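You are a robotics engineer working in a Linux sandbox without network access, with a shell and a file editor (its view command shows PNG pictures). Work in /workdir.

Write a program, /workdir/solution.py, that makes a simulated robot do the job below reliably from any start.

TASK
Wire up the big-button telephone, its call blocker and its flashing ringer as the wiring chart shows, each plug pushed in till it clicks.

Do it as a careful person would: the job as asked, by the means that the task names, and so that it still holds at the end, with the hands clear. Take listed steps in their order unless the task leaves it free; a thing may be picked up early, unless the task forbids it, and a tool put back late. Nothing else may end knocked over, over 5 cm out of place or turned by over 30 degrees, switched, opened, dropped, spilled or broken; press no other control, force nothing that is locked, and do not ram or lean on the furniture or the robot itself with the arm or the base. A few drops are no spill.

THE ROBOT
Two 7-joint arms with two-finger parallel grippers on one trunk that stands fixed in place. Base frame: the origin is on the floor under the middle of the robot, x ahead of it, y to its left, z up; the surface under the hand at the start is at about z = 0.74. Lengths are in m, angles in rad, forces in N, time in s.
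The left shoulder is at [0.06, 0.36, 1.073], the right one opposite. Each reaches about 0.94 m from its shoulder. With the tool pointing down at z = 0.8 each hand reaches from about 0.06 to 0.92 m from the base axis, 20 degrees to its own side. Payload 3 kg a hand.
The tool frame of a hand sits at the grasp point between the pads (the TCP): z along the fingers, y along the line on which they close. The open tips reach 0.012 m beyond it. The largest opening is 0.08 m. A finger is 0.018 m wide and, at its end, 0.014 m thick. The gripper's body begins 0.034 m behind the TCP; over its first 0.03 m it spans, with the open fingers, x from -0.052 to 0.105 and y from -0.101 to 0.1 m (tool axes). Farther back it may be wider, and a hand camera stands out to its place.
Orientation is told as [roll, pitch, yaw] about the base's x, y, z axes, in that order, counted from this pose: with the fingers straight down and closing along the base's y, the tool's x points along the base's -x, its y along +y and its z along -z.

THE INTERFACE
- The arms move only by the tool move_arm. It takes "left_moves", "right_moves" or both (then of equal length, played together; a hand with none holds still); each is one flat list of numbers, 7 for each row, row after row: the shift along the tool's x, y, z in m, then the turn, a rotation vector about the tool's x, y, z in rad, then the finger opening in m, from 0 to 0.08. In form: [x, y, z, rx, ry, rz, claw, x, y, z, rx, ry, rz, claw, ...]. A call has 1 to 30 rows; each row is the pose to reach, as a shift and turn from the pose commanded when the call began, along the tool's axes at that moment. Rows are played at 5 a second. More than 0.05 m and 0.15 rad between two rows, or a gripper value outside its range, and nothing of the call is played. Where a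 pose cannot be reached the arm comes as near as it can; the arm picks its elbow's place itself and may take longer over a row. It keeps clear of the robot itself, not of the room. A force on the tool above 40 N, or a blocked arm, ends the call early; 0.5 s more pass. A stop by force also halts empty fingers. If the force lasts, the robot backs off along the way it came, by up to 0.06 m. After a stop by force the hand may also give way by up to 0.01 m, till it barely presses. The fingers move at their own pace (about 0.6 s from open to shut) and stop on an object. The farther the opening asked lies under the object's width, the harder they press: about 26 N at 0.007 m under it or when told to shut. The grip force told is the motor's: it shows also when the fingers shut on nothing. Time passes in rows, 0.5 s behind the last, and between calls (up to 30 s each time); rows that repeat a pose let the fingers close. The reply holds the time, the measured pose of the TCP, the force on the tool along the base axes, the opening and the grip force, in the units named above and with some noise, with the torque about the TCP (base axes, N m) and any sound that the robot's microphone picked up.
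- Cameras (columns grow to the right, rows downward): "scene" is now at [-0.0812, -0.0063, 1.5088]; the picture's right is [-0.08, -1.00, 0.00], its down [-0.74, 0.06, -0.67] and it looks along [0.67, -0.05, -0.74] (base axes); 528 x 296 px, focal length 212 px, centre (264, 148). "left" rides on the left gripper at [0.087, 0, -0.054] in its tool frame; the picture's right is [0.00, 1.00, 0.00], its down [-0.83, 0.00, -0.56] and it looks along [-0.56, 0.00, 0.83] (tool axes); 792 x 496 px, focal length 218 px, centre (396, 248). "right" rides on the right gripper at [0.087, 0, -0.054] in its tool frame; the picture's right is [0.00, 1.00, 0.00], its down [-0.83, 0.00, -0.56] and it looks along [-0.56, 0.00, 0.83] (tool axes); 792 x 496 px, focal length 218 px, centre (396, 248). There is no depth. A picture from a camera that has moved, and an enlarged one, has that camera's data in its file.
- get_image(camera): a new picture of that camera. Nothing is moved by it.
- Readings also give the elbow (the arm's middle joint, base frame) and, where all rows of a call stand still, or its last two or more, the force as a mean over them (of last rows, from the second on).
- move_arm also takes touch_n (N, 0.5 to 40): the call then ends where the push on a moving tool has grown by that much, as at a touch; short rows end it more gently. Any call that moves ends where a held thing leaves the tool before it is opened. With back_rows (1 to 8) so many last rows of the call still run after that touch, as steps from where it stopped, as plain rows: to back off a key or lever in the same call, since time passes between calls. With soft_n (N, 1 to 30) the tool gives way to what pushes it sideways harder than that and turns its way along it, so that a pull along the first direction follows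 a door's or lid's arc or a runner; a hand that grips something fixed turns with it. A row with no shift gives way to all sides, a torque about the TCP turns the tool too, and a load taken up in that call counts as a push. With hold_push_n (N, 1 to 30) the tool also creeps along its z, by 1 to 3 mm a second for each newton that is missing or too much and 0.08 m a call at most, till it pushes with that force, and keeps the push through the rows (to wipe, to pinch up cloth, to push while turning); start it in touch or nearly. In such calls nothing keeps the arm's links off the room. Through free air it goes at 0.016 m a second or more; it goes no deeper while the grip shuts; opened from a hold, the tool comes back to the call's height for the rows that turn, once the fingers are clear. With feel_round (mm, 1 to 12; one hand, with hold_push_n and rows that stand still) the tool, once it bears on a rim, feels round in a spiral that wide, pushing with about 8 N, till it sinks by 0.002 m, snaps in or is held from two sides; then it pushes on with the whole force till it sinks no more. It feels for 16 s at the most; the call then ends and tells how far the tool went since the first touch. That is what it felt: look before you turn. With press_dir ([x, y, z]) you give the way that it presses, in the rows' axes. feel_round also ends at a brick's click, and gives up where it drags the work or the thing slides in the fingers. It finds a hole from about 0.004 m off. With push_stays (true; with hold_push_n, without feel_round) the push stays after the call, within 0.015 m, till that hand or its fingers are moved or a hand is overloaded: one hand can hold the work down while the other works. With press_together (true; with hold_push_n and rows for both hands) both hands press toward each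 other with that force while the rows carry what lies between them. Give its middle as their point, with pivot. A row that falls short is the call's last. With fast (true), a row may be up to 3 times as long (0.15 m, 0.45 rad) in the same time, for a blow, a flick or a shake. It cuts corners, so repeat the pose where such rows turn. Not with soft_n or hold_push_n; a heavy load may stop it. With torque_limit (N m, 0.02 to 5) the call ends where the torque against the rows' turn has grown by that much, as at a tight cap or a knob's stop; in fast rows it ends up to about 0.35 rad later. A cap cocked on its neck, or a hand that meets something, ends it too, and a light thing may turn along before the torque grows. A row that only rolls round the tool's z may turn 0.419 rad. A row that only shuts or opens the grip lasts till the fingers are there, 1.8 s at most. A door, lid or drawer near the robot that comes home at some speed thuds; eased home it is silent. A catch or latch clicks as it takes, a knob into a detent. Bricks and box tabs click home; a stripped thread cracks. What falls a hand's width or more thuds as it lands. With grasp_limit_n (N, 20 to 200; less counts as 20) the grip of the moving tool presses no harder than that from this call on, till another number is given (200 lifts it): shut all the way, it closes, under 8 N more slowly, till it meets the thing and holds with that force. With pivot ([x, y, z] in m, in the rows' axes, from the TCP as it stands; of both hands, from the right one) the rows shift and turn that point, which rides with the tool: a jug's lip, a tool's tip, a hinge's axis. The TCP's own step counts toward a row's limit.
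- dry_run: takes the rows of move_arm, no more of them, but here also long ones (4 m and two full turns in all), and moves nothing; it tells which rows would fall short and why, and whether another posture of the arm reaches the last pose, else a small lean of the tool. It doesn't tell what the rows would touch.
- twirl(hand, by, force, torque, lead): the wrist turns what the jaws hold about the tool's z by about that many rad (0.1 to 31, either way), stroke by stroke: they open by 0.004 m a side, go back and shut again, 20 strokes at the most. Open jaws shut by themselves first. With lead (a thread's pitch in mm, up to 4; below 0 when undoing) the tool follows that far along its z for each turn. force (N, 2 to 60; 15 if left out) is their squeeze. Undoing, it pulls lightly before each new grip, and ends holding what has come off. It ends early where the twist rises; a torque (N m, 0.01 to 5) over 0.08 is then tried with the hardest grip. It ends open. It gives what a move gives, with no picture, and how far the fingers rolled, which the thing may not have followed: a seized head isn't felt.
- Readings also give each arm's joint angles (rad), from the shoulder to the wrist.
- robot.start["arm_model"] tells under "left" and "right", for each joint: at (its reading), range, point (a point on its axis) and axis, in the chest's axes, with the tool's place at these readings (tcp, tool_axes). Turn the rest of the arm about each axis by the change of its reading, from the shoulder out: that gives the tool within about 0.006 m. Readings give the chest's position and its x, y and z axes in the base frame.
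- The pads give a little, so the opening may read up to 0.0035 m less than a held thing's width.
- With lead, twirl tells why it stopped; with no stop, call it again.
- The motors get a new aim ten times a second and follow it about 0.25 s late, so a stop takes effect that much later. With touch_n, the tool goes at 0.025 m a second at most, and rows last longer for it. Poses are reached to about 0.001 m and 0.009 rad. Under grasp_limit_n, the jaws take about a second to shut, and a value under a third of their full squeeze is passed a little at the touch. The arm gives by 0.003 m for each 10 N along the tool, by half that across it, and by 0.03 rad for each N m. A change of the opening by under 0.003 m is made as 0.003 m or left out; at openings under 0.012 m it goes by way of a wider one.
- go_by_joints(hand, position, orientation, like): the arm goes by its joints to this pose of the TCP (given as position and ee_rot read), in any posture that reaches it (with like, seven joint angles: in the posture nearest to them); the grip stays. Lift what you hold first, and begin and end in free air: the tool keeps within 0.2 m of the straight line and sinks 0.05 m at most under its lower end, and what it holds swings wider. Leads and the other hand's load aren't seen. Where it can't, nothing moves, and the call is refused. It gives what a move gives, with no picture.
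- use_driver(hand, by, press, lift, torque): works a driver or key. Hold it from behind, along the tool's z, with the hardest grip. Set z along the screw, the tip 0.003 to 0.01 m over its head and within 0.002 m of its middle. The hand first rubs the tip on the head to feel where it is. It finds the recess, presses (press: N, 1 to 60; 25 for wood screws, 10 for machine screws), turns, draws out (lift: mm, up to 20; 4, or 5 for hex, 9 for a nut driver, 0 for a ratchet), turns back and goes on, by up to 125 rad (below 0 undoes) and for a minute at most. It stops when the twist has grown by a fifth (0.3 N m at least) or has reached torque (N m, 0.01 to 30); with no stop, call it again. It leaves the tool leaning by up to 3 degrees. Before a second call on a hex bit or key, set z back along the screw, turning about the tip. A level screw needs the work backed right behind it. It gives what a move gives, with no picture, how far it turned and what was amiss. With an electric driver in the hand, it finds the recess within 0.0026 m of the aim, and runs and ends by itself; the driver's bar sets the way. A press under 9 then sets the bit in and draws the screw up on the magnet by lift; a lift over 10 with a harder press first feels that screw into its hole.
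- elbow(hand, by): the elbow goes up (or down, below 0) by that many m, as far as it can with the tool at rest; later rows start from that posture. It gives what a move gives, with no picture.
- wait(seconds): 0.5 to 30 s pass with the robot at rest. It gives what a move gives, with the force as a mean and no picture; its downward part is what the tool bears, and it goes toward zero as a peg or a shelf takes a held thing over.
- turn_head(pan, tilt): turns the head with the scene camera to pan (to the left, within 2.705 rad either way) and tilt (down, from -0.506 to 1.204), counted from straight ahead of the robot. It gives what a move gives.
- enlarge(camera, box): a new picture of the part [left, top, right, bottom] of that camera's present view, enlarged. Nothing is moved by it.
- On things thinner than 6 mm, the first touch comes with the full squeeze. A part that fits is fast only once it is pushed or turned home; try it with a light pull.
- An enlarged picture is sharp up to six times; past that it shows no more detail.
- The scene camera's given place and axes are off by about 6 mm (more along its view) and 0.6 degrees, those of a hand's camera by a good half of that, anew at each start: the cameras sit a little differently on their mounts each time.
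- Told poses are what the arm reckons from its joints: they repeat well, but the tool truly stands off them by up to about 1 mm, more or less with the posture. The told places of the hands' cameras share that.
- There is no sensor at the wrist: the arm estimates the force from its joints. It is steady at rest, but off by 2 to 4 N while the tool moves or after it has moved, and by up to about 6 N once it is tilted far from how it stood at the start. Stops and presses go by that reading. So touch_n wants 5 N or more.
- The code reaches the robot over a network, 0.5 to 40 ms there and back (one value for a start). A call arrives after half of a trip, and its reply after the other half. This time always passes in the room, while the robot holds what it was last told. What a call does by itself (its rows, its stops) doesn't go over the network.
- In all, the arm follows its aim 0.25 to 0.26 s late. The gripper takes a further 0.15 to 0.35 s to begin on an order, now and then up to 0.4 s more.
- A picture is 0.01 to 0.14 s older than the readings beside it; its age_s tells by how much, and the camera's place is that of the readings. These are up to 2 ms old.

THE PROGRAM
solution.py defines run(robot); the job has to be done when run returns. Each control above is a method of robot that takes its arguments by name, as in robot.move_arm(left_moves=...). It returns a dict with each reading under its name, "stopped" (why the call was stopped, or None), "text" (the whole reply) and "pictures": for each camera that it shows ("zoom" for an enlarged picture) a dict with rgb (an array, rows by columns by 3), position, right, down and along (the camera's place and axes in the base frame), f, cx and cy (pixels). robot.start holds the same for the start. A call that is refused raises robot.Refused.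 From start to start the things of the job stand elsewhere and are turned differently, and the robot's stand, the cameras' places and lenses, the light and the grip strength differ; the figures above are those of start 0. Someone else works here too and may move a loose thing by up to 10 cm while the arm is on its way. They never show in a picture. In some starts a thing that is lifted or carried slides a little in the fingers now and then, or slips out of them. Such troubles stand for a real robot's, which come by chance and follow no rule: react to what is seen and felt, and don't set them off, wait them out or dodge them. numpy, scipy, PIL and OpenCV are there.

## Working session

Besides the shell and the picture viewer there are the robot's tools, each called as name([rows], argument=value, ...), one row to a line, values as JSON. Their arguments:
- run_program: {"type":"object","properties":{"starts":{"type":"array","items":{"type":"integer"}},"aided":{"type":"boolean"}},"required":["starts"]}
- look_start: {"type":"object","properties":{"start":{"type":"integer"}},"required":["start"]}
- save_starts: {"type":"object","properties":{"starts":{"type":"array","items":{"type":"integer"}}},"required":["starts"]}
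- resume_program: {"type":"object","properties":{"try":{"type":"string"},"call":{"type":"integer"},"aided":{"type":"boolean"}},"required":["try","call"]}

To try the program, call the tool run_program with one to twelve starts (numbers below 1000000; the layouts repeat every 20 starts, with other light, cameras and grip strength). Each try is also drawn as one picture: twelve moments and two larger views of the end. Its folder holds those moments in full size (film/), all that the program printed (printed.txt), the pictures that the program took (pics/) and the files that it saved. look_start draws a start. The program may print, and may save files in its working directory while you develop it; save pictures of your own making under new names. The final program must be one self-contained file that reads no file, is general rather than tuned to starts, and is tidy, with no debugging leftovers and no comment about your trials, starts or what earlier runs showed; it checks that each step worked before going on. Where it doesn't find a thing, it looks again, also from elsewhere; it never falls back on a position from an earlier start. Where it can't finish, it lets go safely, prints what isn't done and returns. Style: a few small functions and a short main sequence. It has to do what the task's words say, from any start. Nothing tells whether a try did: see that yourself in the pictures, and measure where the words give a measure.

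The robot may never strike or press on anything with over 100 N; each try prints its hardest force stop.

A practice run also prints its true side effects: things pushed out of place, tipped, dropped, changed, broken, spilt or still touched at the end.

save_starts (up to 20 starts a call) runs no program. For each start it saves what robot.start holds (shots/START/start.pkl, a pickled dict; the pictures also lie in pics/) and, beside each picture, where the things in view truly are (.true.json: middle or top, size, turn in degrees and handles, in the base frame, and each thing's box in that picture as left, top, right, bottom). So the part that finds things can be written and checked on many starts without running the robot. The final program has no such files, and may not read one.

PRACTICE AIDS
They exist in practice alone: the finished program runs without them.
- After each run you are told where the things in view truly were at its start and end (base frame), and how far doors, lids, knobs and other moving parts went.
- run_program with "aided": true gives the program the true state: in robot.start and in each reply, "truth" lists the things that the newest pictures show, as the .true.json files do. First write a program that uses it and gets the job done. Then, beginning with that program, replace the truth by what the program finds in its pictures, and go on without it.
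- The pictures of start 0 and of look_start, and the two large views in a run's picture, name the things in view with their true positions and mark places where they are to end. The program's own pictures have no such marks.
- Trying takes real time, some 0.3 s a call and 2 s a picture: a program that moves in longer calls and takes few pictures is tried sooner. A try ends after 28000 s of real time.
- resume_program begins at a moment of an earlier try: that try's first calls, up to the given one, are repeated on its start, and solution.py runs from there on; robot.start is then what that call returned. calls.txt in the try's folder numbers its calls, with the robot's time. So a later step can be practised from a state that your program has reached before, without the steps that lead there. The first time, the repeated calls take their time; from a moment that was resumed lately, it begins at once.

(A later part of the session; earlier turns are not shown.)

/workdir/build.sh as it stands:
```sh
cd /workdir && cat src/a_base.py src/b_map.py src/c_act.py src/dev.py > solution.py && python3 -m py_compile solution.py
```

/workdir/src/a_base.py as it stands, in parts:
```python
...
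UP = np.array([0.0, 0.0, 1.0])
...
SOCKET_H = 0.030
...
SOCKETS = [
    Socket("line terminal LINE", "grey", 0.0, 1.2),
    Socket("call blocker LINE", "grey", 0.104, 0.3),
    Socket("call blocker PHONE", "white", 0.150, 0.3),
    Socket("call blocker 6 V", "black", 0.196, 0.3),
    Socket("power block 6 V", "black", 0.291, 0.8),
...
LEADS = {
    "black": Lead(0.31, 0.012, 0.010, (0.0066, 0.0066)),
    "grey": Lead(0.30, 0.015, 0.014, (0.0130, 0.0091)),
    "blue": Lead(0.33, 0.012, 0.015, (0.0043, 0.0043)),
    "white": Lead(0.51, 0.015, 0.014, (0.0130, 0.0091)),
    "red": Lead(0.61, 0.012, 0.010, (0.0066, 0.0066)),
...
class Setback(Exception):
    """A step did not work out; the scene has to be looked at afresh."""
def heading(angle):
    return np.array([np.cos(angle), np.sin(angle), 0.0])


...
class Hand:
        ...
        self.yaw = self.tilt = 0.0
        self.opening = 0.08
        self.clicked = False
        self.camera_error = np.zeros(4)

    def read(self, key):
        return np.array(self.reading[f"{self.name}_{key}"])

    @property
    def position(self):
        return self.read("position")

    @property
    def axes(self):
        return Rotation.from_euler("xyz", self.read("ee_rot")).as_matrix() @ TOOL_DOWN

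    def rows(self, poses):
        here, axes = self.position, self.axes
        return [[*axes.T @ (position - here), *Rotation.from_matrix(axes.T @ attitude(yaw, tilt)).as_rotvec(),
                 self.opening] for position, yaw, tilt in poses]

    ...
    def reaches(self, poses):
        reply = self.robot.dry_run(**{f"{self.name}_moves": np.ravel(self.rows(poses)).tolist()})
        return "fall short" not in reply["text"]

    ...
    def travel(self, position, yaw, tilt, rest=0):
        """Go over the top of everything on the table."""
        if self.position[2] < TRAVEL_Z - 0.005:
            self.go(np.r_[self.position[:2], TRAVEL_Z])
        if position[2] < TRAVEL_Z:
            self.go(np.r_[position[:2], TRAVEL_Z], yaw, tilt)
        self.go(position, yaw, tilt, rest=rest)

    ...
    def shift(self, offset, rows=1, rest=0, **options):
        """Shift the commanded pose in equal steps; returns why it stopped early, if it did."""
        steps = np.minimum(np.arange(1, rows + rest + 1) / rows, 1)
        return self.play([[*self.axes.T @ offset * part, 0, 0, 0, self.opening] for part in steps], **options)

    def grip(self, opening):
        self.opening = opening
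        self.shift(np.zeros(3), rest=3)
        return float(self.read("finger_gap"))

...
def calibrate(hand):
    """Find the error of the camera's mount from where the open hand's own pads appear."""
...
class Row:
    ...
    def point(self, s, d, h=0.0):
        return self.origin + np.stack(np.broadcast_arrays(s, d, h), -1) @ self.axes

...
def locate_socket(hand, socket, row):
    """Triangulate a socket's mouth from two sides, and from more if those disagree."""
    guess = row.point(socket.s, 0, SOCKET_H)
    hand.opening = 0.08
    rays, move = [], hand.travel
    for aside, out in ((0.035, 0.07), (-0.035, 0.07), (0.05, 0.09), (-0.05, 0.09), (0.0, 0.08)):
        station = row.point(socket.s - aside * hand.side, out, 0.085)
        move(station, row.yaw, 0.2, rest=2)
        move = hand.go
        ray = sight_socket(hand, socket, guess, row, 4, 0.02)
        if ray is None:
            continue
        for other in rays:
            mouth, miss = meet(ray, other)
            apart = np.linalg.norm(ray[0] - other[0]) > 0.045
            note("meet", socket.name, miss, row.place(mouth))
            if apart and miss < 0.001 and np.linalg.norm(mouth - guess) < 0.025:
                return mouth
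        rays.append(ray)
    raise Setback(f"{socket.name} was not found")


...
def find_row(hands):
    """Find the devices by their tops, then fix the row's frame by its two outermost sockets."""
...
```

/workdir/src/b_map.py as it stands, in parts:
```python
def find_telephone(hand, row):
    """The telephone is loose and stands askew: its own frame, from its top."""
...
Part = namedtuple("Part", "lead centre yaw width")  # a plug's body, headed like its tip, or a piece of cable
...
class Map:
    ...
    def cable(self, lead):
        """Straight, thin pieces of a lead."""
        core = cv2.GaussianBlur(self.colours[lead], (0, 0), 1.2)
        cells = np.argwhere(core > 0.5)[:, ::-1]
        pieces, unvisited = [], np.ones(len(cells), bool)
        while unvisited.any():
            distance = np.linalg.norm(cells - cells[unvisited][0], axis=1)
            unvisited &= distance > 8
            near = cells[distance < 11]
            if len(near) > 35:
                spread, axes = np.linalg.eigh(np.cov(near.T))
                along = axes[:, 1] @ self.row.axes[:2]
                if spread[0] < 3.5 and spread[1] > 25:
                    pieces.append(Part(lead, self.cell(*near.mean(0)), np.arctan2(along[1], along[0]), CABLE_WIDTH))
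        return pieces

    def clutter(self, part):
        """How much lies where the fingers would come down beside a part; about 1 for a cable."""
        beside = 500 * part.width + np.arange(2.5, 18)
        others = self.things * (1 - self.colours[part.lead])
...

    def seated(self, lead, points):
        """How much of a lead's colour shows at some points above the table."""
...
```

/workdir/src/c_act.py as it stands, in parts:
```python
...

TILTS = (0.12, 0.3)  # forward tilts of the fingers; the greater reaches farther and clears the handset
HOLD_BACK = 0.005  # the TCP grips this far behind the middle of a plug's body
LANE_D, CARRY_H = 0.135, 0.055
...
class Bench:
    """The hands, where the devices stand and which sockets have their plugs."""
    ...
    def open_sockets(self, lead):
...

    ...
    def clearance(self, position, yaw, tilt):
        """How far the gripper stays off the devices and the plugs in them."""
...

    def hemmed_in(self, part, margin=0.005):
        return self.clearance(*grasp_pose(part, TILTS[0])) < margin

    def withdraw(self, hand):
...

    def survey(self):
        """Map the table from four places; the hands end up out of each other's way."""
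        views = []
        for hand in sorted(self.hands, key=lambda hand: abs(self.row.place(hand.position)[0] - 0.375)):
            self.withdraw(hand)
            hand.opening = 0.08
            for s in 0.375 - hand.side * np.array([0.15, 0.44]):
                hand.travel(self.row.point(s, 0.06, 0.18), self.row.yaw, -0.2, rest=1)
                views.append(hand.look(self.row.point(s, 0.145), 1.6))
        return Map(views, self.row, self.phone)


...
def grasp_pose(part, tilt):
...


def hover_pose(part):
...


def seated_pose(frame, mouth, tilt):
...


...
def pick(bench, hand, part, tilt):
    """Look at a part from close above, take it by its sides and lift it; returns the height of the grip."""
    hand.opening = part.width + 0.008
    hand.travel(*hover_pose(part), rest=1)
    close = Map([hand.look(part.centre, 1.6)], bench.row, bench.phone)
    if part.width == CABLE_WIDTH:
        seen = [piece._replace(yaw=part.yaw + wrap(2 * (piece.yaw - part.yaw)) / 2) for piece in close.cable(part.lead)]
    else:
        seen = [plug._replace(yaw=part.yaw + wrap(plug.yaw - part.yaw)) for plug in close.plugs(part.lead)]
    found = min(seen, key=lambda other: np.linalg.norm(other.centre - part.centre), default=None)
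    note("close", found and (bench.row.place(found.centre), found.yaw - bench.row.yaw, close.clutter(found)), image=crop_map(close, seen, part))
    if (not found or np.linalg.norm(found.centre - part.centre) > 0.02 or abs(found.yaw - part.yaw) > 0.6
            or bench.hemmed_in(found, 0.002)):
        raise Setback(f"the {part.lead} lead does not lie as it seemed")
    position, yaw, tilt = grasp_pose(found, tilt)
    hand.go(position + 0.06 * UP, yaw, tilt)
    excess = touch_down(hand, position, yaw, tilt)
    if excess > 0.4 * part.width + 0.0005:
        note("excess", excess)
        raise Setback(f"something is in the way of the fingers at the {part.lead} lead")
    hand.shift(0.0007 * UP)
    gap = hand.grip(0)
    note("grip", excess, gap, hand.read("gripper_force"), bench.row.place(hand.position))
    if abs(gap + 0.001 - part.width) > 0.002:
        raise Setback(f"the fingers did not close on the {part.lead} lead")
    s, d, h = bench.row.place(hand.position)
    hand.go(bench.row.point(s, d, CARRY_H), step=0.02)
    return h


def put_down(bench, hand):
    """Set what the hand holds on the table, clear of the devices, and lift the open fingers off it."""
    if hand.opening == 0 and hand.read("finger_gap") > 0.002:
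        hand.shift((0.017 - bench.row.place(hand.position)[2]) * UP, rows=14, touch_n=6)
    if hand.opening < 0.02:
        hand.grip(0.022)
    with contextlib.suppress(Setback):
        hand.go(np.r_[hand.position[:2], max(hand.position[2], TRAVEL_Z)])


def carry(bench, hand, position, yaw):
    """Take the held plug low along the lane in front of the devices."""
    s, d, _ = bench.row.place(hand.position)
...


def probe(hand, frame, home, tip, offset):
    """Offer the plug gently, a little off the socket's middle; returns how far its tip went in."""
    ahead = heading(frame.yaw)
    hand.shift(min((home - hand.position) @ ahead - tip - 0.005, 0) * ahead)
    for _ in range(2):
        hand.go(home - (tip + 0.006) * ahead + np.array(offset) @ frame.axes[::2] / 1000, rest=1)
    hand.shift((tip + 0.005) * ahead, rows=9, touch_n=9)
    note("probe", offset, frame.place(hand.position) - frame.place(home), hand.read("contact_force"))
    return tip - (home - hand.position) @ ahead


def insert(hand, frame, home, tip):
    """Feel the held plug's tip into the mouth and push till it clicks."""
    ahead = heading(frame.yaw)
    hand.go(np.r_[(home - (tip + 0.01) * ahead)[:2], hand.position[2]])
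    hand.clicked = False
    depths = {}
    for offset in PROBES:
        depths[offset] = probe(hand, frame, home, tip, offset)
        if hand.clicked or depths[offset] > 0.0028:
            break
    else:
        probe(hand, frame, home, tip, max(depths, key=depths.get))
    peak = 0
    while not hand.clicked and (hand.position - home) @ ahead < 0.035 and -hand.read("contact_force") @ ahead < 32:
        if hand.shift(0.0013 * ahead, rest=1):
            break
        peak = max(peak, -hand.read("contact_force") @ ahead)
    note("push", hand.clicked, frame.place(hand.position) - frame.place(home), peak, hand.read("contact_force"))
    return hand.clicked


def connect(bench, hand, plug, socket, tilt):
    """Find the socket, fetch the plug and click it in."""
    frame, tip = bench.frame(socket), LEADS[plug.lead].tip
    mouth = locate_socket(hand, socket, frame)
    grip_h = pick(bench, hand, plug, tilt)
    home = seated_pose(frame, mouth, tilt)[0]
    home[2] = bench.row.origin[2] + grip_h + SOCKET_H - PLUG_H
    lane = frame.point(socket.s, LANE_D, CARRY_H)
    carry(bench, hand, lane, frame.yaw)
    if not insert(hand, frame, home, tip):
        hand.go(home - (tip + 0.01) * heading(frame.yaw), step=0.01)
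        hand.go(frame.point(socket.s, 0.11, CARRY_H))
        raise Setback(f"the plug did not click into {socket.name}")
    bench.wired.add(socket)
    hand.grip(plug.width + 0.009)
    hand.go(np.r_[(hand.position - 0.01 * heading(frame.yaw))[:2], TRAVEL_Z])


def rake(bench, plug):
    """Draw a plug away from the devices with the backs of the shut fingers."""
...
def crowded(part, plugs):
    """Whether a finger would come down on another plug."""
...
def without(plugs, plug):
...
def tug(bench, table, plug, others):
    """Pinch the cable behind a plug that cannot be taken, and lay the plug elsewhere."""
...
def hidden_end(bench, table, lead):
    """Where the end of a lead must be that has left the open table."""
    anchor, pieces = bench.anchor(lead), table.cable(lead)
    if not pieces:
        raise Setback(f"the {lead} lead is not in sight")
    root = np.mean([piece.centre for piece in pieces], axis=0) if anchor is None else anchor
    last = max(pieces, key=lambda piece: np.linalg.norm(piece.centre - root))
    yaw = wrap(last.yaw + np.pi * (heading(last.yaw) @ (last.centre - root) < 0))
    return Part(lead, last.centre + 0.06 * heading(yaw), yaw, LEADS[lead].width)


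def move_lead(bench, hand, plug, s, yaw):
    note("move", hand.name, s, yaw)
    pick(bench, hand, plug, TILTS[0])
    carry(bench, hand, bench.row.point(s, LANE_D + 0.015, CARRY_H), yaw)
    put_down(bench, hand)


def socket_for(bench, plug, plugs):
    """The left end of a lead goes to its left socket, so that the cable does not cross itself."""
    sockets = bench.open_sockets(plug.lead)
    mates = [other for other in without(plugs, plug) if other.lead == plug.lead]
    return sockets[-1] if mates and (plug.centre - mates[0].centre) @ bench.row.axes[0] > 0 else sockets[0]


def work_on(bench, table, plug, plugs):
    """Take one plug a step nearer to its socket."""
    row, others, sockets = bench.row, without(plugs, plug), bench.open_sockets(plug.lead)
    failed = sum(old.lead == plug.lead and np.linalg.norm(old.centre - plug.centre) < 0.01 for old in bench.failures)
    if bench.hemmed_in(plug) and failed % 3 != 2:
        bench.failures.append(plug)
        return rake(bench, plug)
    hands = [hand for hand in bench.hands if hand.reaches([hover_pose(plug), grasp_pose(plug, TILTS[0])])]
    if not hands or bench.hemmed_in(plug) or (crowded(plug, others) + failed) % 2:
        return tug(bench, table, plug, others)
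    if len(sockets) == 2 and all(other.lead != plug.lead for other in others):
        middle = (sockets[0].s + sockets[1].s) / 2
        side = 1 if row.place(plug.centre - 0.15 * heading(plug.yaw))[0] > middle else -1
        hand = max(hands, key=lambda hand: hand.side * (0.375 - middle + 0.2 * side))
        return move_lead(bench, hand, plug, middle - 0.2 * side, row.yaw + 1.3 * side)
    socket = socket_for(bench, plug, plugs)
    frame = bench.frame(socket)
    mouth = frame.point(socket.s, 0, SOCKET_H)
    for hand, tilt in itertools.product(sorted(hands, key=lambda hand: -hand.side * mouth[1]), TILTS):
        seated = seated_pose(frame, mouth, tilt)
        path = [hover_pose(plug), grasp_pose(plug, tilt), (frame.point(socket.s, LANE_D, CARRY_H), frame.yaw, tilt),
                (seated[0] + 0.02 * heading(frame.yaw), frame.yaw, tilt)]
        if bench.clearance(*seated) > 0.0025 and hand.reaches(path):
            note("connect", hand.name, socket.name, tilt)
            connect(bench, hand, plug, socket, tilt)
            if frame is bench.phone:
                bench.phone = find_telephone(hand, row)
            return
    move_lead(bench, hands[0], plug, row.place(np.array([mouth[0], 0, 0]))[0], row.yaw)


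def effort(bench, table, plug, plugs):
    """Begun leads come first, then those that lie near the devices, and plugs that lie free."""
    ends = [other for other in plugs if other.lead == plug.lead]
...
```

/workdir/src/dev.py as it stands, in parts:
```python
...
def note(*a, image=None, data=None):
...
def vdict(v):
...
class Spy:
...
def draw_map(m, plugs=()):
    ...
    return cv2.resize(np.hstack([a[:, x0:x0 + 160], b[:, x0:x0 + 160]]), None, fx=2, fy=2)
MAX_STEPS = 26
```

```bash
cd /workdir && grep -h "\] phone" runs/01[2-7]_*/log.txt | awk '{print $4}' | sort | head -5; python3 - <<'E'
import re
p='/workdir/src/c_act.py'
s=open(p).read()

s=s.replace('''TILTS = (0.12, 0.3)  # forward tilts of the fingers; the greater reaches farther and clears the handset''',
'''TILTS = (0.12, 0.3, 0.4)  # forward tilts of the fingers; the greater reach farther and clear the handset''')

s=s.replace('''    def hemmed_in(self, part, margin=0.005):
        return self.clearance(*grasp_pose(part, TILTS[0])) < margin
''','''    def hold_on(self, part, tilt, margin=0.005):
        """A pose to grip a part in, clear of the devices; askew if need be, as the jaws straighten it."""
        position, yaw, tilt = grasp_pose(part, tilt)
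        for skew in (0, 0.25, 0.5):
            turned = yaw + np.clip(self.row.yaw - yaw, -skew, skew)
            if self.clearance(position, turned, tilt) > margin:
                return position, turned, tilt
        return None

    def hemmed_in(self, part, margin=0.005):
        return self.clearance(*grasp_pose(part, TILTS[0])) < margin

    def in_socket(self, plug):
        """Whether what looks like a loose plug is one that is plugged in."""
        places = [self.frame(socket).place(plug.centre)[:2] - [socket.s, 0.015]
                  for socket in self.wired if socket.lead == plug.lead]
        return any(abs(place).max() < 0.028 for place in places)

    def failed(self, plug, within=0.01):
        return sum(old.lead == plug.lead and np.linalg.norm(old.centre - plug.centre) < within for old in self.failures)
''')

s=s.replace('''            hand.opening = 0.08
            for s in 0.375 - hand.side * np.array([0.15, 0.44]):
''','''            hand.opening = 0.08
            if hand.name == "right":
                self.phone = find_telephone(hand, self.row)
            for s in 0.375 - hand.side * np.array([0.15, 0.44]):
''')

s=s.replace('''    if (not found or np.linalg.norm(found.centre - part.centre) > 0.02 or abs(found.yaw - part.yaw) > 0.6
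            or bench.hemmed_in(found, 0.002)):
        raise Setback(f"the {part.lead} lead does not lie as it seemed")
    position, yaw, tilt = grasp_pose(found, tilt)
    hand.go''','''    if (not found or np.linalg.norm(found.centre - part.centre) > 0.02 or abs(found.yaw - part.yaw) > 0.6
            or not bench.hold_on(found, tilt, 0.002)):
        raise Setback(f"the {part.lead} lead does not lie as it seemed")
    position, yaw, tilt = bench.hold_on(found, tilt, 0.002)
    hand.opening += 0.022 * abs(yaw - found.yaw)
    hand.go''')
s=s.replace('''note("grip", excess, gap,''','''note("grip", excess, yaw - found.yaw, gap,''')
s=s.replace('''    if hand.opening == 0 and hand.read("finger_gap") > 0.002:
''','''    if hand.holding:
''')
s=s.replace('''    if hand.opening < 0.02:
        hand.grip(0.022)''','''    if hand.opening < 0.02:
        hand.grip(0.022)''')
s=s.replace('''    hand.shift((tip + 0.005) * ahead, rows=9, touch_n=9)
''','''    if not hand.holding:
        raise Setback("the plug slipped out of the fingers")
    hand.shift((tip + 0.005) * ahead, rows=9, touch_n=9)
''')
s=s.replace('''    while not hand.clicked and (hand.position - home) @ ahead < 0.035 and -hand.read("contact_force") @ ahead < 32:''',
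'''    while (hand.holding and not hand.clicked and (hand.position - home) @ ahead < 0.035
           and -hand.read("contact_force") @ ahead < 33):''')

a=s.index('def move_lead(')
b=s.index('def socket_for(')
s=s[:a]+'''def hand_over(bench, hand, plug, socket, tilt):
    """Lay a plug down in the lane, as near to its socket as this hand gets."""
    row = bench.row
    for s in socket.s - hand.side * np.arange(0, 0.6, 0.05):
        place = row.point(s, LANE_D + 0.015, CARRY_H)
        if hand.reaches([(place, row.yaw, tilt), (place - 0.045 * UP, row.yaw, tilt)]):
            note("move", hand.name, s)
            pick(bench, hand, plug, tilt)
            carry(bench, hand, place, row.yaw)
            return put_down(bench, hand)
    raise Setback(f"no hand gets the {plug.lead} lead to {socket.name}")


'''+s[b:]

a=s.index('def socket_for(')
s=s[:a]+'''def socket_for(bench, plug, plugs):
    """The left end of a lead goes to its left socket, so that the cable does not cross itself."""
    sockets = bench.open_sockets(plug.lead)
    ends = [other.centre for other in without(plugs, plug) if other.lead == plug.lead]
    ends.append(plug.centre - 0.2 * heading(plug.yaw))
    return sockets[-1] if (plug.centre - ends[0]) @ bench.row.axes[0] > 0 else sockets[0]


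def work_on(bench, table, plug, plugs):
    """Take one plug a step nearer to its socket."""
    others, socket, failed = without(plugs, plug), socket_for(bench, plug, plugs), bench.failed(plug)
    frame = bench.frame(socket)
    mouth = frame.point(socket.s, 0, SOCKET_H)
    room = {tilt: bench.clearance(*seated_pose(frame, mouth, tilt)) for tilt in TILTS}
    tilts = [tilt for tilt in TILTS if room[tilt] >= min(0.0025, max(room.values())) and bench.hold_on(plug, tilt)]
    bench.failures.append(plug)
    if not tilts and failed % 3 != 2 and abs(plug.yaw - bench.row.yaw) < 2.4:
        return rake(bench, plug)
    if not tilts or (crowded(plug, others) + failed) % 2:
        return tug(bench, table, plug, others)
    holds = []
    for hand, tilt in itertools.product(bench.hands[::1 if mouth[1] > 0 else -1], tilts):
        fetch = [hover_pose(plug), bench.hold_on(plug, tilt)]
        bring = [(frame.point(socket.s, LANE_D, CARRY_H), frame.yaw, tilt),
                 seated_pose(frame, mouth + 0.02 * heading(frame.yaw), tilt)]
        if hand.reaches(fetch):
            if hand.reaches(fetch + bring):
                note("connect", hand.name, socket.name, tilt, room[tilt])
                return connect(bench, hand, plug, socket, tilt)
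            holds.append((hand, plug, socket, tilt))
    return hand_over(bench, *holds[0]) if holds else tug(bench, table, plug, others)


def effort(bench, table, plug, plugs):
    """Leads that are begun or may slide off the table come first, then those near the devices, and free plugs."""
    ends = [other for other in plugs if other.lead == plug.lead]
    socket = socket_for(bench, plug, plugs)
    backwards = (plug.centre - bench.frame(socket).point(socket.s, 0.1)) @ heading(plug.yaw)
    return (0.5 * list(LEADS).index(plug.lead) - 8 * (len(ends) == 1)
            + 12 * min(bench.row.place(end.centre)[1] for end in ends) + 5 * max(backwards, 0)
            + table.clutter(plug) + 3 * crowded(plug, without(plugs, plug)) + 1.5 * bench.hemmed_in(plug)
            + 0.5 * bench.failed(plug, np.inf) + 1.5 * bench.failed(plug))


def step(bench, table):
    """Do the most promising next thing."""
    plugs, hidden = [], []
    for lead in LEADS:
        wanted = len(bench.open_sockets(lead))
        seen = [plug for plug in table.plugs(lead) if not bench.in_socket(plug)][:wanted]
        plugs += seen
        if wanted and not seen:
            hidden += hidden_end(bench, table, lead)
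    note("survey", image=draw_map(table, plugs)[0], data=([vdict(v) for v in table.views], vars(bench.row), vars(bench.phone), [tuple(s) for s in bench.wired]))
    if not plugs + hidden:
        raise Setback("the remaining leads are not in sight")
    plug = min(plugs + hidden, key=lambda plug: effort(bench, table, plug, plugs + hidden))
    note("chosen", plug.lead, bench.row.place(plug.centre), plug.yaw - bench.row.yaw, effort(bench, table, plug, plugs + hidden), len(hidden))
    if any(plug is end for end in hidden):
        bench.failures.append(plug)
        return tug(bench, table, plug, plugs)
    return work_on(bench, table, plug, plugs)


def check_sockets(bench, table):
    """Strike off the sockets that no longer show their plugs."""
    for socket in list(bench.wired):
        frame = bench.frame(socket)
        share = table.seated(socket.lead, frame.point(socket.s, np.linspace(0.016, 0.03, 8), SOCKET_H + 0.003))
        if share < 0.6: note("doubt", socket.name, share)
        if share < 0.35:
            hand = bench.hands[int(socket.s > 0.375)]
            with contextlib.suppress(Setback):
                locate_socket(hand, socket, frame)
                note("unwired", socket.name)
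                bench.wired.remove(socket)
            bench.park(hand)


def run(robot):
    robot = Spy(robot)
    bench = Bench(robot)
    for hand in bench.hands:
        calibrate(hand)
    bench.row = find_row(bench.hands)
    for _ in range(MAX_STEPS):
        try:
            table = bench.survey()
            check_sockets(bench, table)
            if len(bench.wired) == len(SOCKETS):
                break
            step(bench, table)
        except (Setback, robot.Refused) as setback:
            note("SETBACK", setback)
            for hand in bench.hands:
                put_down(bench, hand)
    note("end", len(bench.wired), image=draw_map(table)[0], data=([vdict(v) for v in table.views], vars(bench.row), vars(bench.phone), [tuple(s) for s in bench.wired]))
    print("Not done:", len(SOCKETS) - len(bench.wired))
'''
s=s.replace('''    """Where the end of a lead must be that has left the open table."""
    anchor, pieces = bench.anchor(lead), table.cable(lead)
    if not pieces:
        raise Setback(f"the {lead} lead is not in sight")
''','''    """Where the end of a lead must be that has left the open table; nothing if its cable is not seen."""
    anchor, pieces = bench.anchor(lead), table.cable(lead)
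    if not pieces:
        return []
''')
s=s.replace('''    return Part(lead, last.centre + 0.06 * heading(yaw), yaw, LEADS[lead].width)''','''    return [Part(lead, last.centre + 0.06 * heading(yaw), yaw, LEADS[lead].width)]''')
s=s.replace('''    def survey(self):''','''    def park(self, hand):
        hand.travel(self.row.point(0.375 - 0.44 * hand.side, 0.06, 0.18), self.row.yaw, -0.2)

    def survey(self):''')
s=s.replace('''    bench.wired.add(socket)
''','''    bench.wired.add(socket)
    bench.failures = [old for old in bench.failures if old.lead != plug.lead]
''')
open(p,'w').write(s)

p='/workdir/src/a_base.py'
s=open(p).read()
s=s.replace('''    def rows(self, poses):''','''    @property
    def holding(self):
        return self.opening == 0 and self.read("finger_gap") > 0.002

    def rows(self, poses):''')
open(p,'w').write(s)

p='/workdir/src/b_map.py'
s=open(p).read()
s=s.replace('''        cells = np.argwhere(core > 0.5)[:, ::-1]
''','''        core[:30] = 0  # the shade of the fronts
        cells = np.argwhere(core > 0.5)[:, ::-1]
''')
open(p,'w').write(s)
E
sed -i 's/MAX_STEPS = 26/MAX_STEPS = 30/' src/dev.py; sh build.sh; echo ok
```

```text
0.5587
0.5595
0.5616
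0.5694
0.5731
ok
```

```bash
cd /workdir && python3 - <<'E'
p='/workdir/src/c_act.py'
s=open(p).read()
s=s.replace('''    if not tilts or (crowded(plug, others) + failed) % 2:
''','''    dangling = len(bench.open_sockets(plug.lead)) == 2 and all(other.lead != plug.lead for other in others)
    if not tilts or ((crowded(plug, others) and not dangling) + failed) % 2:
''')
open(p,'w').write(s)
E
sh build.sh; cat > sm.sh <<'E'
# usage: sh sm.sh runno  -> one line per start
for d in runs/$1_start*; do echo "$(basename $d): steps $(grep -c chosen $d/log.txt) rake $(grep -c '\] rake' $d/log.txt) tug $(grep -c '\] tug' $d/log.txt) move $(grep -c '\] move' $d/log.txt) probes $(grep -c '\] probe' $d/log.txt) setb $(grep -c SETBACK $d/log.txt) thud $(grep -c thud $d/log.txt) stop $(grep -c '\] stopped' $d/log.txt) $(grep '\] end ' $d/log.txt | cut -d']' -f2)"; done
E
```

```text
(no output)
```

run_program(starts=[2,3,4,9,17,11,13,16])

```text
start 2: the program ran to its end; ended at 1140 s after 844 calls; force stops 0; side effects: none; picture: runs/018_start2/film.png
truly, at the start (base frame, m): grey telephone lead middle [0.653, 0.407, 0.743]; grey lead plug middle [0.666, 0.56, 0.746], turned -5.0 degrees; grey lead plug middle [0.638, 0.255, 0.746], turned 173.0 degrees; white telephone lead middle [0.614, 0.006, 0.743]; white lead plug middle [0.589, 0.263, 0.746], turned 5.0 degrees; white lead plug middle [0.638, -0.251, 0.746], turned -175.0 degrees; blue telephone lead middle [0.696, -0.059, 0.743]; blue lead plug middle [0.668, 0.107, 0.746], turned 9.0 degrees; blue lead plug middle [0.723, -0.225, 0.746], turned -171.0 degrees; black telephone lead middle [0.576, 0.167, 0.747]; black lead plug middle [0.682, 0.28, 0.746], turned -38.0 degrees; black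 lead plug middle [0.473, 0.073, 0.705], turned 137.0 degrees; red telephone lead middle [0.574, 0.245, 0.743]; red lead plug middle [0.558, 0.551, 0.746], turned 3.0 degrees; red lead plug middle [0.591, -0.061, 0.746], turned -177.0 degrees
truly, at the end (base frame, m): grey telephone lead middle [0.625, 0.472, 0.761]; grey lead plug middle [0.7, 0.537, 0.77], turned -84.0 degrees; grey lead plug middle [0.71, 0.433, 0.77], turned -84.0 degrees; white telephone lead middle [0.62, 0.209, 0.756]; white lead plug middle [0.714, 0.387, 0.77], turned -83.0 degrees; white lead plug middle [0.744, 0.064, 0.77], turned -87.0 degrees; blue telephone lead middle [0.671, -0.101, 0.756]; blue lead plug middle [0.748, -0.025, 0.77], turned -88.0 degrees; blue lead plug middle [0.767, -0.152, 0.77], turned -84.0 degrees; black telephone lead middle [0.641, 0.309, 0.76]; black lead plug middle [0.716, 0.341, 0.769], turned -84.0 degrees; black lead plug middle [0.726, 0.247, 0.77], turned -86.0 degrees; red telephone lead middle [0.631, -0.014, 0.75]; red lead plug middle [0.731, 0.199, 0.77], turned -84.0 degrees; red lead plug middle [0.77, -0.208, 0.77], turned -85.0 degrees; big-button telephone handset middle [0.859, -0.034, 0.815], turned -88.0 degrees
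Not done: 0

start 3: the program ran to its end; ended at 1340 s after 969 calls; force stops 1, the hardest at 46 N; side effects: tl white lead is still touched; picture: runs/018_start3/film.png
truly, at the start (base frame, m): grey telephone lead middle [0.624, 0.117, 0.743]; grey lead plug middle [0.615, 0.27, 0.746], turned 3.0 degrees; grey lead plug middle [0.631, -0.036, 0.746], turned -177.0 degrees; white telephone lead middle [0.663, -0.158, 0.744]; white lead plug middle [0.693, 0.095, 0.746], turned 3.0 degrees; white lead plug middle [0.646, -0.411, 0.75], turned -175.0 degrees; blue telephone lead middle [0.638, -0.349, 0.743]; blue lead plug middle [0.609, -0.183, 0.746], turned 10.0 degrees; blue lead plug middle [0.665, -0.515, 0.746], turned -172.0 degrees; black telephone lead middle [0.685, -0.196, 0.773]; black lead plug middle [0.655, -0.058, 0.746], turned -4.0 degrees; black lead plug middle [0.791, -0.284, 0.804], turned -112.0 degrees; red telephone lead middle [0.571, -0.038, 0.743]; red lead plug middle [0.564, 0.268, 0.746], turned 1.0 degrees; red lead plug middle [0.578, -0.344, 0.746], turned -179.0 degrees; big-button telephone handset middle [0.791, -0.321, 0.815], turned -104.0 degrees
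truly, at the end (base frame, m): grey telephone lead middle [0.685, 0.215, 0.759]; grey lead plug middle [0.771, 0.262, 0.77], turned -96.0 degrees; grey lead plug middle [0.761, 0.158, 0.77], turned -96.0 degrees; white telephone lead middle [0.598, -0.024, 0.816]; white lead plug middle [0.755, 0.112, 0.77], turned -94.0 degrees; white lead plug middle [0.483, -0.05, 0.744], turned -104.0 degrees; blue telephone lead middle [0.634, -0.447, 0.761]; blue lead plug middle [0.656, -0.357, 0.77], turned -72.0 degrees; black telephone lead middle [0.667, 0.018, 0.797]; black lead plug middle [0.749, 0.067, 0.771], turned -99.0 degrees; black lead plug middle [0.739, -0.028, 0.77], turned -95.0 degrees; red telephone lead middle [0.622, -0.23, 0.794]; red lead plug middle [0.733, -0.075, 0.771], turned -96.0 degrees; red lead plug middle [0.689, -0.481, 0.77], turned -99.0 degrees; big-button telephone middle [0.744, -0.281, 0.773], turned -72.0 degrees; big-button telephone handset middle [0.774, -0.335, 0.815], turned -71.0 degrees
Not done: 1

start 4: the program ran to its end; ended at 1491 s after 1119 calls; force stops 6, the hardest at 58 N; side effects: none; picture: runs/018_start4/film.png
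truly, at the start (base frame, m): grey telephone lead middle [0.628, 0.294, 0.743]; grey lead plug middle [0.614, 0.447, 0.746], turned 5.0 degrees; grey lead plug middle [0.64, 0.142, 0.746], turned -175.0 degrees; white telephone lead middle [0.595, 0.042, 0.743]; white lead plug middle [0.596, 0.3, 0.746], turned 1.0 degrees; white lead plug middle [0.593, -0.215, 0.746], turned 180.0 degrees; blue telephone lead middle [0.632, -0.188, 0.744]; blue lead plug middle [0.675, -0.025, 0.746], turned -20.0 degrees; blue lead plug middle [0.62, -0.354, 0.746], turned -176.0 degrees; black telephone lead middle [0.587, -0.073, 0.747]; black lead plug middle [0.455, -0.02, 0.72], turned 81.0 degrees; black lead plug middle [0.68, -0.188, 0.746], turned -165.0 degrees; red telephone lead middle [0.599, -0.027, 0.744]; red lead plug middle [0.541, 0.272, 0.746], turned 12.0 degrees; red lead plug middle [0.676, -0.318, 0.746], turned -160.0 degrees; wiring chart middle [0.982, 0.251, 0.873], turned -91.0 degrees
truly, at the end (base frame, m): grey telephone lead middle [0.58, 0.349, 0.758]; grey lead plug middle [0.702, 0.406, 0.77], turned -87.0 degrees; grey lead plug middle [0.569, 0.302, 0.747], turned -34.0 degrees; white telephone lead middle [0.643, 0.11, 0.756]; white lead plug middle [0.709, 0.256, 0.77], turned -87.0 degrees; white lead plug middle [0.73, -0.061, 0.77], turned -89.0 degrees; blue telephone lead middle [0.651, -0.219, 0.759]; blue lead plug middle [0.736, -0.152, 0.77], turned 93.0 degrees; blue lead plug middle [0.742, -0.284, 0.77], turned 93.0 degrees; black telephone lead middle [0.635, 0.159, 0.773]; black lead plug middle [0.711, 0.21, 0.77], turned 94.0 degrees; black lead plug middle [0.716, 0.115, 0.77], turned 91.0 degrees; red telephone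 lead middle [0.66, -0.123, 0.744]; red lead plug middle [0.568, 0.084, 0.746], turned 51.0 degrees; red lead plug middle [0.675, -0.343, 0.746], turned -145.0 degrees; big-button telephone handset middle [0.845, -0.16, 0.815], turned -86.0 degrees
Not done: 3

start 9: the program ran to its end; ended at 1359 s after 1066 calls; force stops 1, the hardest at 41 N; side effects: none; picture: runs/018_start9/film.png
truly, at the start (base frame, m): grey telephone lead middle [0.682, 0.25, 0.743]; grey lead plug middle [0.657, 0.401, 0.746], turned 9.0 degrees; grey lead plug middle [0.706, 0.099, 0.746], turned -171.0 degrees; white telephone lead middle [0.686, 0.025, 0.743]; white lead plug middle [0.663, 0.281, 0.746], turned 7.0 degrees; white lead plug middle [0.711, -0.23, 0.746], turned -169.0 degrees; blue telephone lead middle [0.68, -0.173, 0.743]; blue lead plug middle [0.631, -0.012, 0.746], turned 16.0 degrees; blue lead plug middle [0.728, -0.335, 0.746], turned -165.0 degrees; black telephone lead middle [0.561, -0.054, 0.744]; black lead plug middle [0.458, -0.012, 0.669], turned 159.0 degrees; black lead plug middle [0.701, -0.112, 0.747], turned -137.0 degrees; red telephone lead middle [0.537, 0.058, 0.743]; red lead plug middle [0.493, 0.361, 0.746], turned 8.0 degrees; red lead plug middle [0.583, -0.245, 0.746], turned -172.0 degrees; big-button telephone handset middle [0.829, -0.125, 0.815], turned -83.0 degrees
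truly, at the end (base frame, m): grey telephone lead middle [0.619, 0.369, 0.756]; grey lead plug middle [0.696, 0.435, 0.77], turned -86.0 degrees; grey lead plug middle [0.7, 0.33, 0.771], turned -84.0 degrees; white telephone lead middle [0.611, 0.116, 0.751]; white lead plug middle [0.709, 0.285, 0.77], turned -85.0 degrees; white lead plug middle [0.732, -0.029, 0.77], turned -81.0 degrees; blue telephone lead middle [0.664, -0.2, 0.758]; blue lead plug middle [0.743, -0.118, 0.77], turned -83.0 degrees; blue lead plug middle [0.757, -0.255, 0.77], turned -85.0 degrees; black telephone lead middle [0.632, 0.186, 0.758]; black lead plug middle [0.71, 0.239, 0.769], turned 104.0 degrees; black lead plug middle [0.719, 0.144, 0.77], turned -80.0 degrees; red telephone lead middle [0.62, -0.115, 0.751]; red lead plug middle [0.723, 0.096, 0.77], turned -85.0 degrees; red lead plug middle [0.759, -0.311, 0.77], turned -85.0 degrees; wiring chart middle [0.951, 0.281, 0.873], turned -81.0 degrees
Not done: 1

start 17: the program ran to its end; ended at 1352 s after 1015 calls; force stops 10, the hardest at 56 N; side effects: none; picture: runs/018_start17/film.png
truly, at the start (base frame, m): grey telephone lead middle [0.577, 0.122, 0.745]; grey lead plug middle [0.663, 0.248, 0.746], turned -39.0 degrees; grey lead plug middle [0.519, -0.017, 0.746], turned 165.0 degrees; white telephone lead middle [0.505, 0.011, 0.743]; white lead plug middle [0.551, 0.264, 0.746], turned -8.0 degrees; white lead plug middle [0.474, -0.244, 0.746], turned 175.0 degrees; blue telephone lead middle [0.57, -0.318, 0.743]; blue lead plug middle [0.532, -0.154, 0.746], turned 14.0 degrees; blue lead plug middle [0.606, -0.483, 0.746], turned -167.0 degrees; black telephone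 lead middle [0.443, -0.068, 0.723]; black lead plug middle [0.549, -0.143, 0.747], turned 49.0 degrees; red telephone lead middle [0.543, -0.013, 0.746]; red lead plug middle [0.615, 0.267, 0.746], turned -16.0 degrees; red lead plug middle [0.545, -0.296, 0.746], turned 170.0 degrees; big-button telephone handset middle [0.742, -0.278, 0.815], turned -96.0 degrees; big-button telephone middle [0.748, -0.218, 0.773], turned -96.0 degrees
truly, at the end (base frame, m): grey telephone lead middle [0.609, 0.252, 0.76]; grey lead plug middle [0.696, 0.301, 0.77], turned -97.0 degrees; grey lead plug middle [0.685, 0.197, 0.771], turned -96.0 degrees; white telephone lead middle [0.562, 0.08, 0.769]; white lead plug middle [0.679, 0.152, 0.77], turned -97.0 degrees; white lead plug middle [0.617, -0.105, 0.77], turned -117.0 degrees; blue telephone lead middle [0.532, -0.287, 0.755]; blue lead plug middle [0.578, -0.187, 0.77], turned -115.0 degrees; black telephone lead middle [0.585, 0.05, 0.762]; black lead plug middle [0.663, 0.011, 0.77], turned 86.0 degrees; red telephone lead middle [0.539, -0.2, 0.754]; red lead plug middle [0.603, -0.026, 0.757], turned -107.0 degrees; red lead plug middle [0.614, -0.443, 0.77], turned -98.0 degrees; big-button telephone middle [0.695, -0.193, 0.773], turned -115.0 degrees; big-button telephone handset middle [0.669, -0.246, 0.815], turned -115.0 degrees; wiring chart middle [0.945, 0.105, 0.873], turned -110.0 degrees
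Not done: 1

start 11: the program ran to its end; ended at 1106 s after 821 calls; force stops 6, the hardest at 50 N; side effects: none; picture: runs/018_start11/film.png
truly, at the start (base frame, m): grey telephone lead middle [0.62, 0.225, 0.743]; grey lead plug middle [0.595, 0.376, 0.746], turned 6.0 degrees; grey lead plug middle [0.653, 0.075, 0.746], turned -168.0 degrees; white telephone lead middle [0.569, 0.014, 0.743]; white lead plug middle [0.495, 0.261, 0.746], turned 12.0 degrees; white lead plug middle [0.651, -0.231, 0.746], turned -164.0 degrees; blue telephone lead middle [0.56, -0.165, 0.743]; blue lead plug middle [0.534, 0.001, 0.746], turned 14.0 degrees; blue lead plug middle [0.566, -0.333, 0.746], turned 179.0 degrees; black telephone lead middle [0.632, 0.021, 0.743]; black lead plug middle [0.633, 0.177, 0.746], turned -4.0 degrees; black lead plug middle [0.638, -0.135, 0.746], turned -178.0 degrees; red telephone lead middle [0.563, -0.03, 0.744]; red lead plug middle [0.596, 0.272, 0.746], turned -6.0 degrees; red lead plug middle [0.526, -0.332, 0.746], turned 177.0 degrees; big-button telephone handset middle [0.773, -0.114, 0.815], turned -87.0 degrees
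truly, at the end (base frame, m): grey telephone lead middle [0.559, 0.391, 0.758]; grey lead plug middle [0.637, 0.45, 0.77], turned -88.0 degrees; grey lead plug middle [0.642, 0.346, 0.77], turned -87.0 degrees; white telephone lead middle [0.545, 0.121, 0.756]; white lead plug middle [0.644, 0.299, 0.77], turned -85.0 degrees; white lead plug middle [0.662, -0.015, 0.77], turned -87.0 degrees; blue telephone lead middle [0.582, -0.182, 0.76]; blue lead plug middle [0.666, -0.105, 0.77], turned -87.0 degrees; blue lead plug middle [0.672, -0.241, 0.77], turned -87.0 degrees; black telephone lead middle [0.599, 0.165, 0.8]; black lead plug middle [0.641, 0.25, 0.771], turned -78.0 degrees; black lead plug middle [0.648, 0.159, 0.771], turned -87.0 degrees; red telephone lead middle [0.541, -0.086, 0.754]; red lead plug middle [0.652, 0.111, 0.77], turned 94.0 degrees; red lead plug middle [0.673, -0.297, 0.77], turned 95.0 degrees; big-button telephone handset middle [0.774, -0.114, 0.815], turned -87.0 degrees
Not done: 0

start 13: the program ran to its end; ended at 1271 s after 947 calls; force stops 8, the hardest at 126 N; side effects: none; picture: runs/018_start13/film.png
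truly, at the start (base frame, m): grey telephone lead middle [0.625, 0.203, 0.743]; grey lead plug middle [0.601, 0.354, 0.746], turned 9.0 degrees; grey lead plug middle [0.647, 0.052, 0.746], turned -171.0 degrees; white telephone lead middle [0.616, -0.144, 0.743]; white lead plug middle [0.603, 0.112, 0.746], turned 2.0 degrees; white lead plug middle [0.612, -0.399, 0.746], turned -174.0 degrees; blue telephone lead middle [0.688, -0.194, 0.743]; blue lead plug middle [0.692, -0.025, 0.746], turned -1.0 degrees; blue lead plug middle [0.684, -0.362, 0.746], turned 179.0 degrees; black telephone lead middle [0.725, -0.181, 0.743]; black lead plug middle [0.721, -0.025, 0.746], turned 1.0 degrees; black lead plug middle [0.728, -0.338, 0.746], turned -179.0 degrees; red telephone lead middle [0.582, -0.035, 0.743]; red lead plug middle [0.545, 0.268, 0.746], turned 8.0 degrees; red lead plug middle [0.644, -0.332, 0.746], turned -160.0 degrees; big-button telephone handset middle [0.853, -0.237, 0.815], turned -92.0 degrees
truly, at the end (base frame, m): grey telephone lead middle [0.677, 0.285, 0.76]; grey lead plug middle [0.759, 0.34, 0.77], turned -90.0 degrees; grey lead plug middle [0.757, 0.236, 0.77], turned -90.0 degrees; white telephone lead middle [0.641, 0.031, 0.751]; white lead plug middle [0.757, 0.19, 0.77], turned -90.0 degrees; white lead plug middle [0.747, -0.125, 0.77], turned -94.0 degrees; blue telephone lead middle [0.663, -0.271, 0.761]; blue lead plug middle [0.738, -0.214, 0.769], turned -99.0 degrees; blue lead plug middle [0.754, -0.351, 0.77], turned -91.0 degrees; black telephone lead middle [0.672, 0.089, 0.759]; black lead plug middle [0.755, 0.144, 0.77], turned -90.0 degrees; black lead plug middle [0.755, 0.049, 0.77], turned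 -90.0 degrees; red telephone lead middle [0.678, -0.15, 0.75]; red lead plug middle [0.754, 0.002, 0.77], turned -92.0 degrees; red lead plug middle [0.752, -0.407, 0.77], turned -93.0 degrees; big-button telephone handset middle [0.848, -0.236, 0.815], turned -93.0 degrees
Not done: 1

start 16: the program ran to its end; ended at 1299 s after 990 calls; force stops 5, the hardest at 83 N; side effects: none; picture: runs/018_start16/film.png
truly, at the start (base frame, m): grey telephone lead middle [0.572, 0.232, 0.743]; grey lead plug middle [0.607, 0.381, 0.746], turned -13.0 degrees; grey lead plug middle [0.536, 0.084, 0.746], turned 167.0 degrees; white telephone lead middle [0.46, -0.069, 0.743]; white lead plug middle [0.465, 0.189, 0.746], turned -1.0 degrees; white lead plug middle [0.453, -0.327, 0.746], turned 179.0 degrees; blue telephone lead middle [0.537, -0.214, 0.743]; blue lead plug middle [0.516, -0.047, 0.746], turned 7.0 degrees; blue lead plug middle [0.558, -0.382, 0.746], turned -173.0 degrees; black telephone lead middle [0.591, 0.071, 0.743]; black lead plug middle [0.608, 0.226, 0.746], turned -7.0 degrees; black lead plug middle [0.573, -0.085, 0.746], turned 173.0 degrees; red telephone lead middle [0.437, 0.052, 0.743]; red lead plug middle [0.462, 0.357, 0.746], turned -5.0 degrees; red lead plug middle [0.413, -0.253, 0.746], turned 175.0 degrees; big-button telephone handset middle [0.692, -0.175, 0.815], turned -98.0 degrees
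truly, at the end (base frame, m): grey telephone lead middle [0.558, 0.353, 0.758]; grey lead plug middle [0.643, 0.403, 0.77], turned -96.0 degrees; grey lead plug middle [0.635, 0.299, 0.77], turned -95.0 degrees; white telephone lead middle [0.489, 0.111, 0.752]; white lead plug middle [0.631, 0.253, 0.77], turned -94.0 degrees; white lead plug middle [0.57, -0.052, 0.769], turned -98.0 degrees; blue telephone lead middle [0.49, -0.219, 0.757]; blue lead plug middle [0.56, -0.142, 0.769], turned -99.0 degrees; blue lead plug middle [0.588, -0.287, 0.77], turned -94.0 degrees; black telephone lead middle [0.543, 0.186, 0.757]; black lead plug middle [0.624, 0.208, 0.77], turned -97.0 degrees; black lead plug middle [0.617, 0.113, 0.77], turned -96.0 degrees; red telephone lead middle [0.474, -0.131, 0.752]; red lead plug middle [0.613, 0.065, 0.77], turned -95.0 degrees; red lead plug middle [0.58, -0.343, 0.77], turned -95.0 degrees; big-button telephone handset middle [0.665, -0.17, 0.815], turned -97.0 degrees
Not done: 2
```

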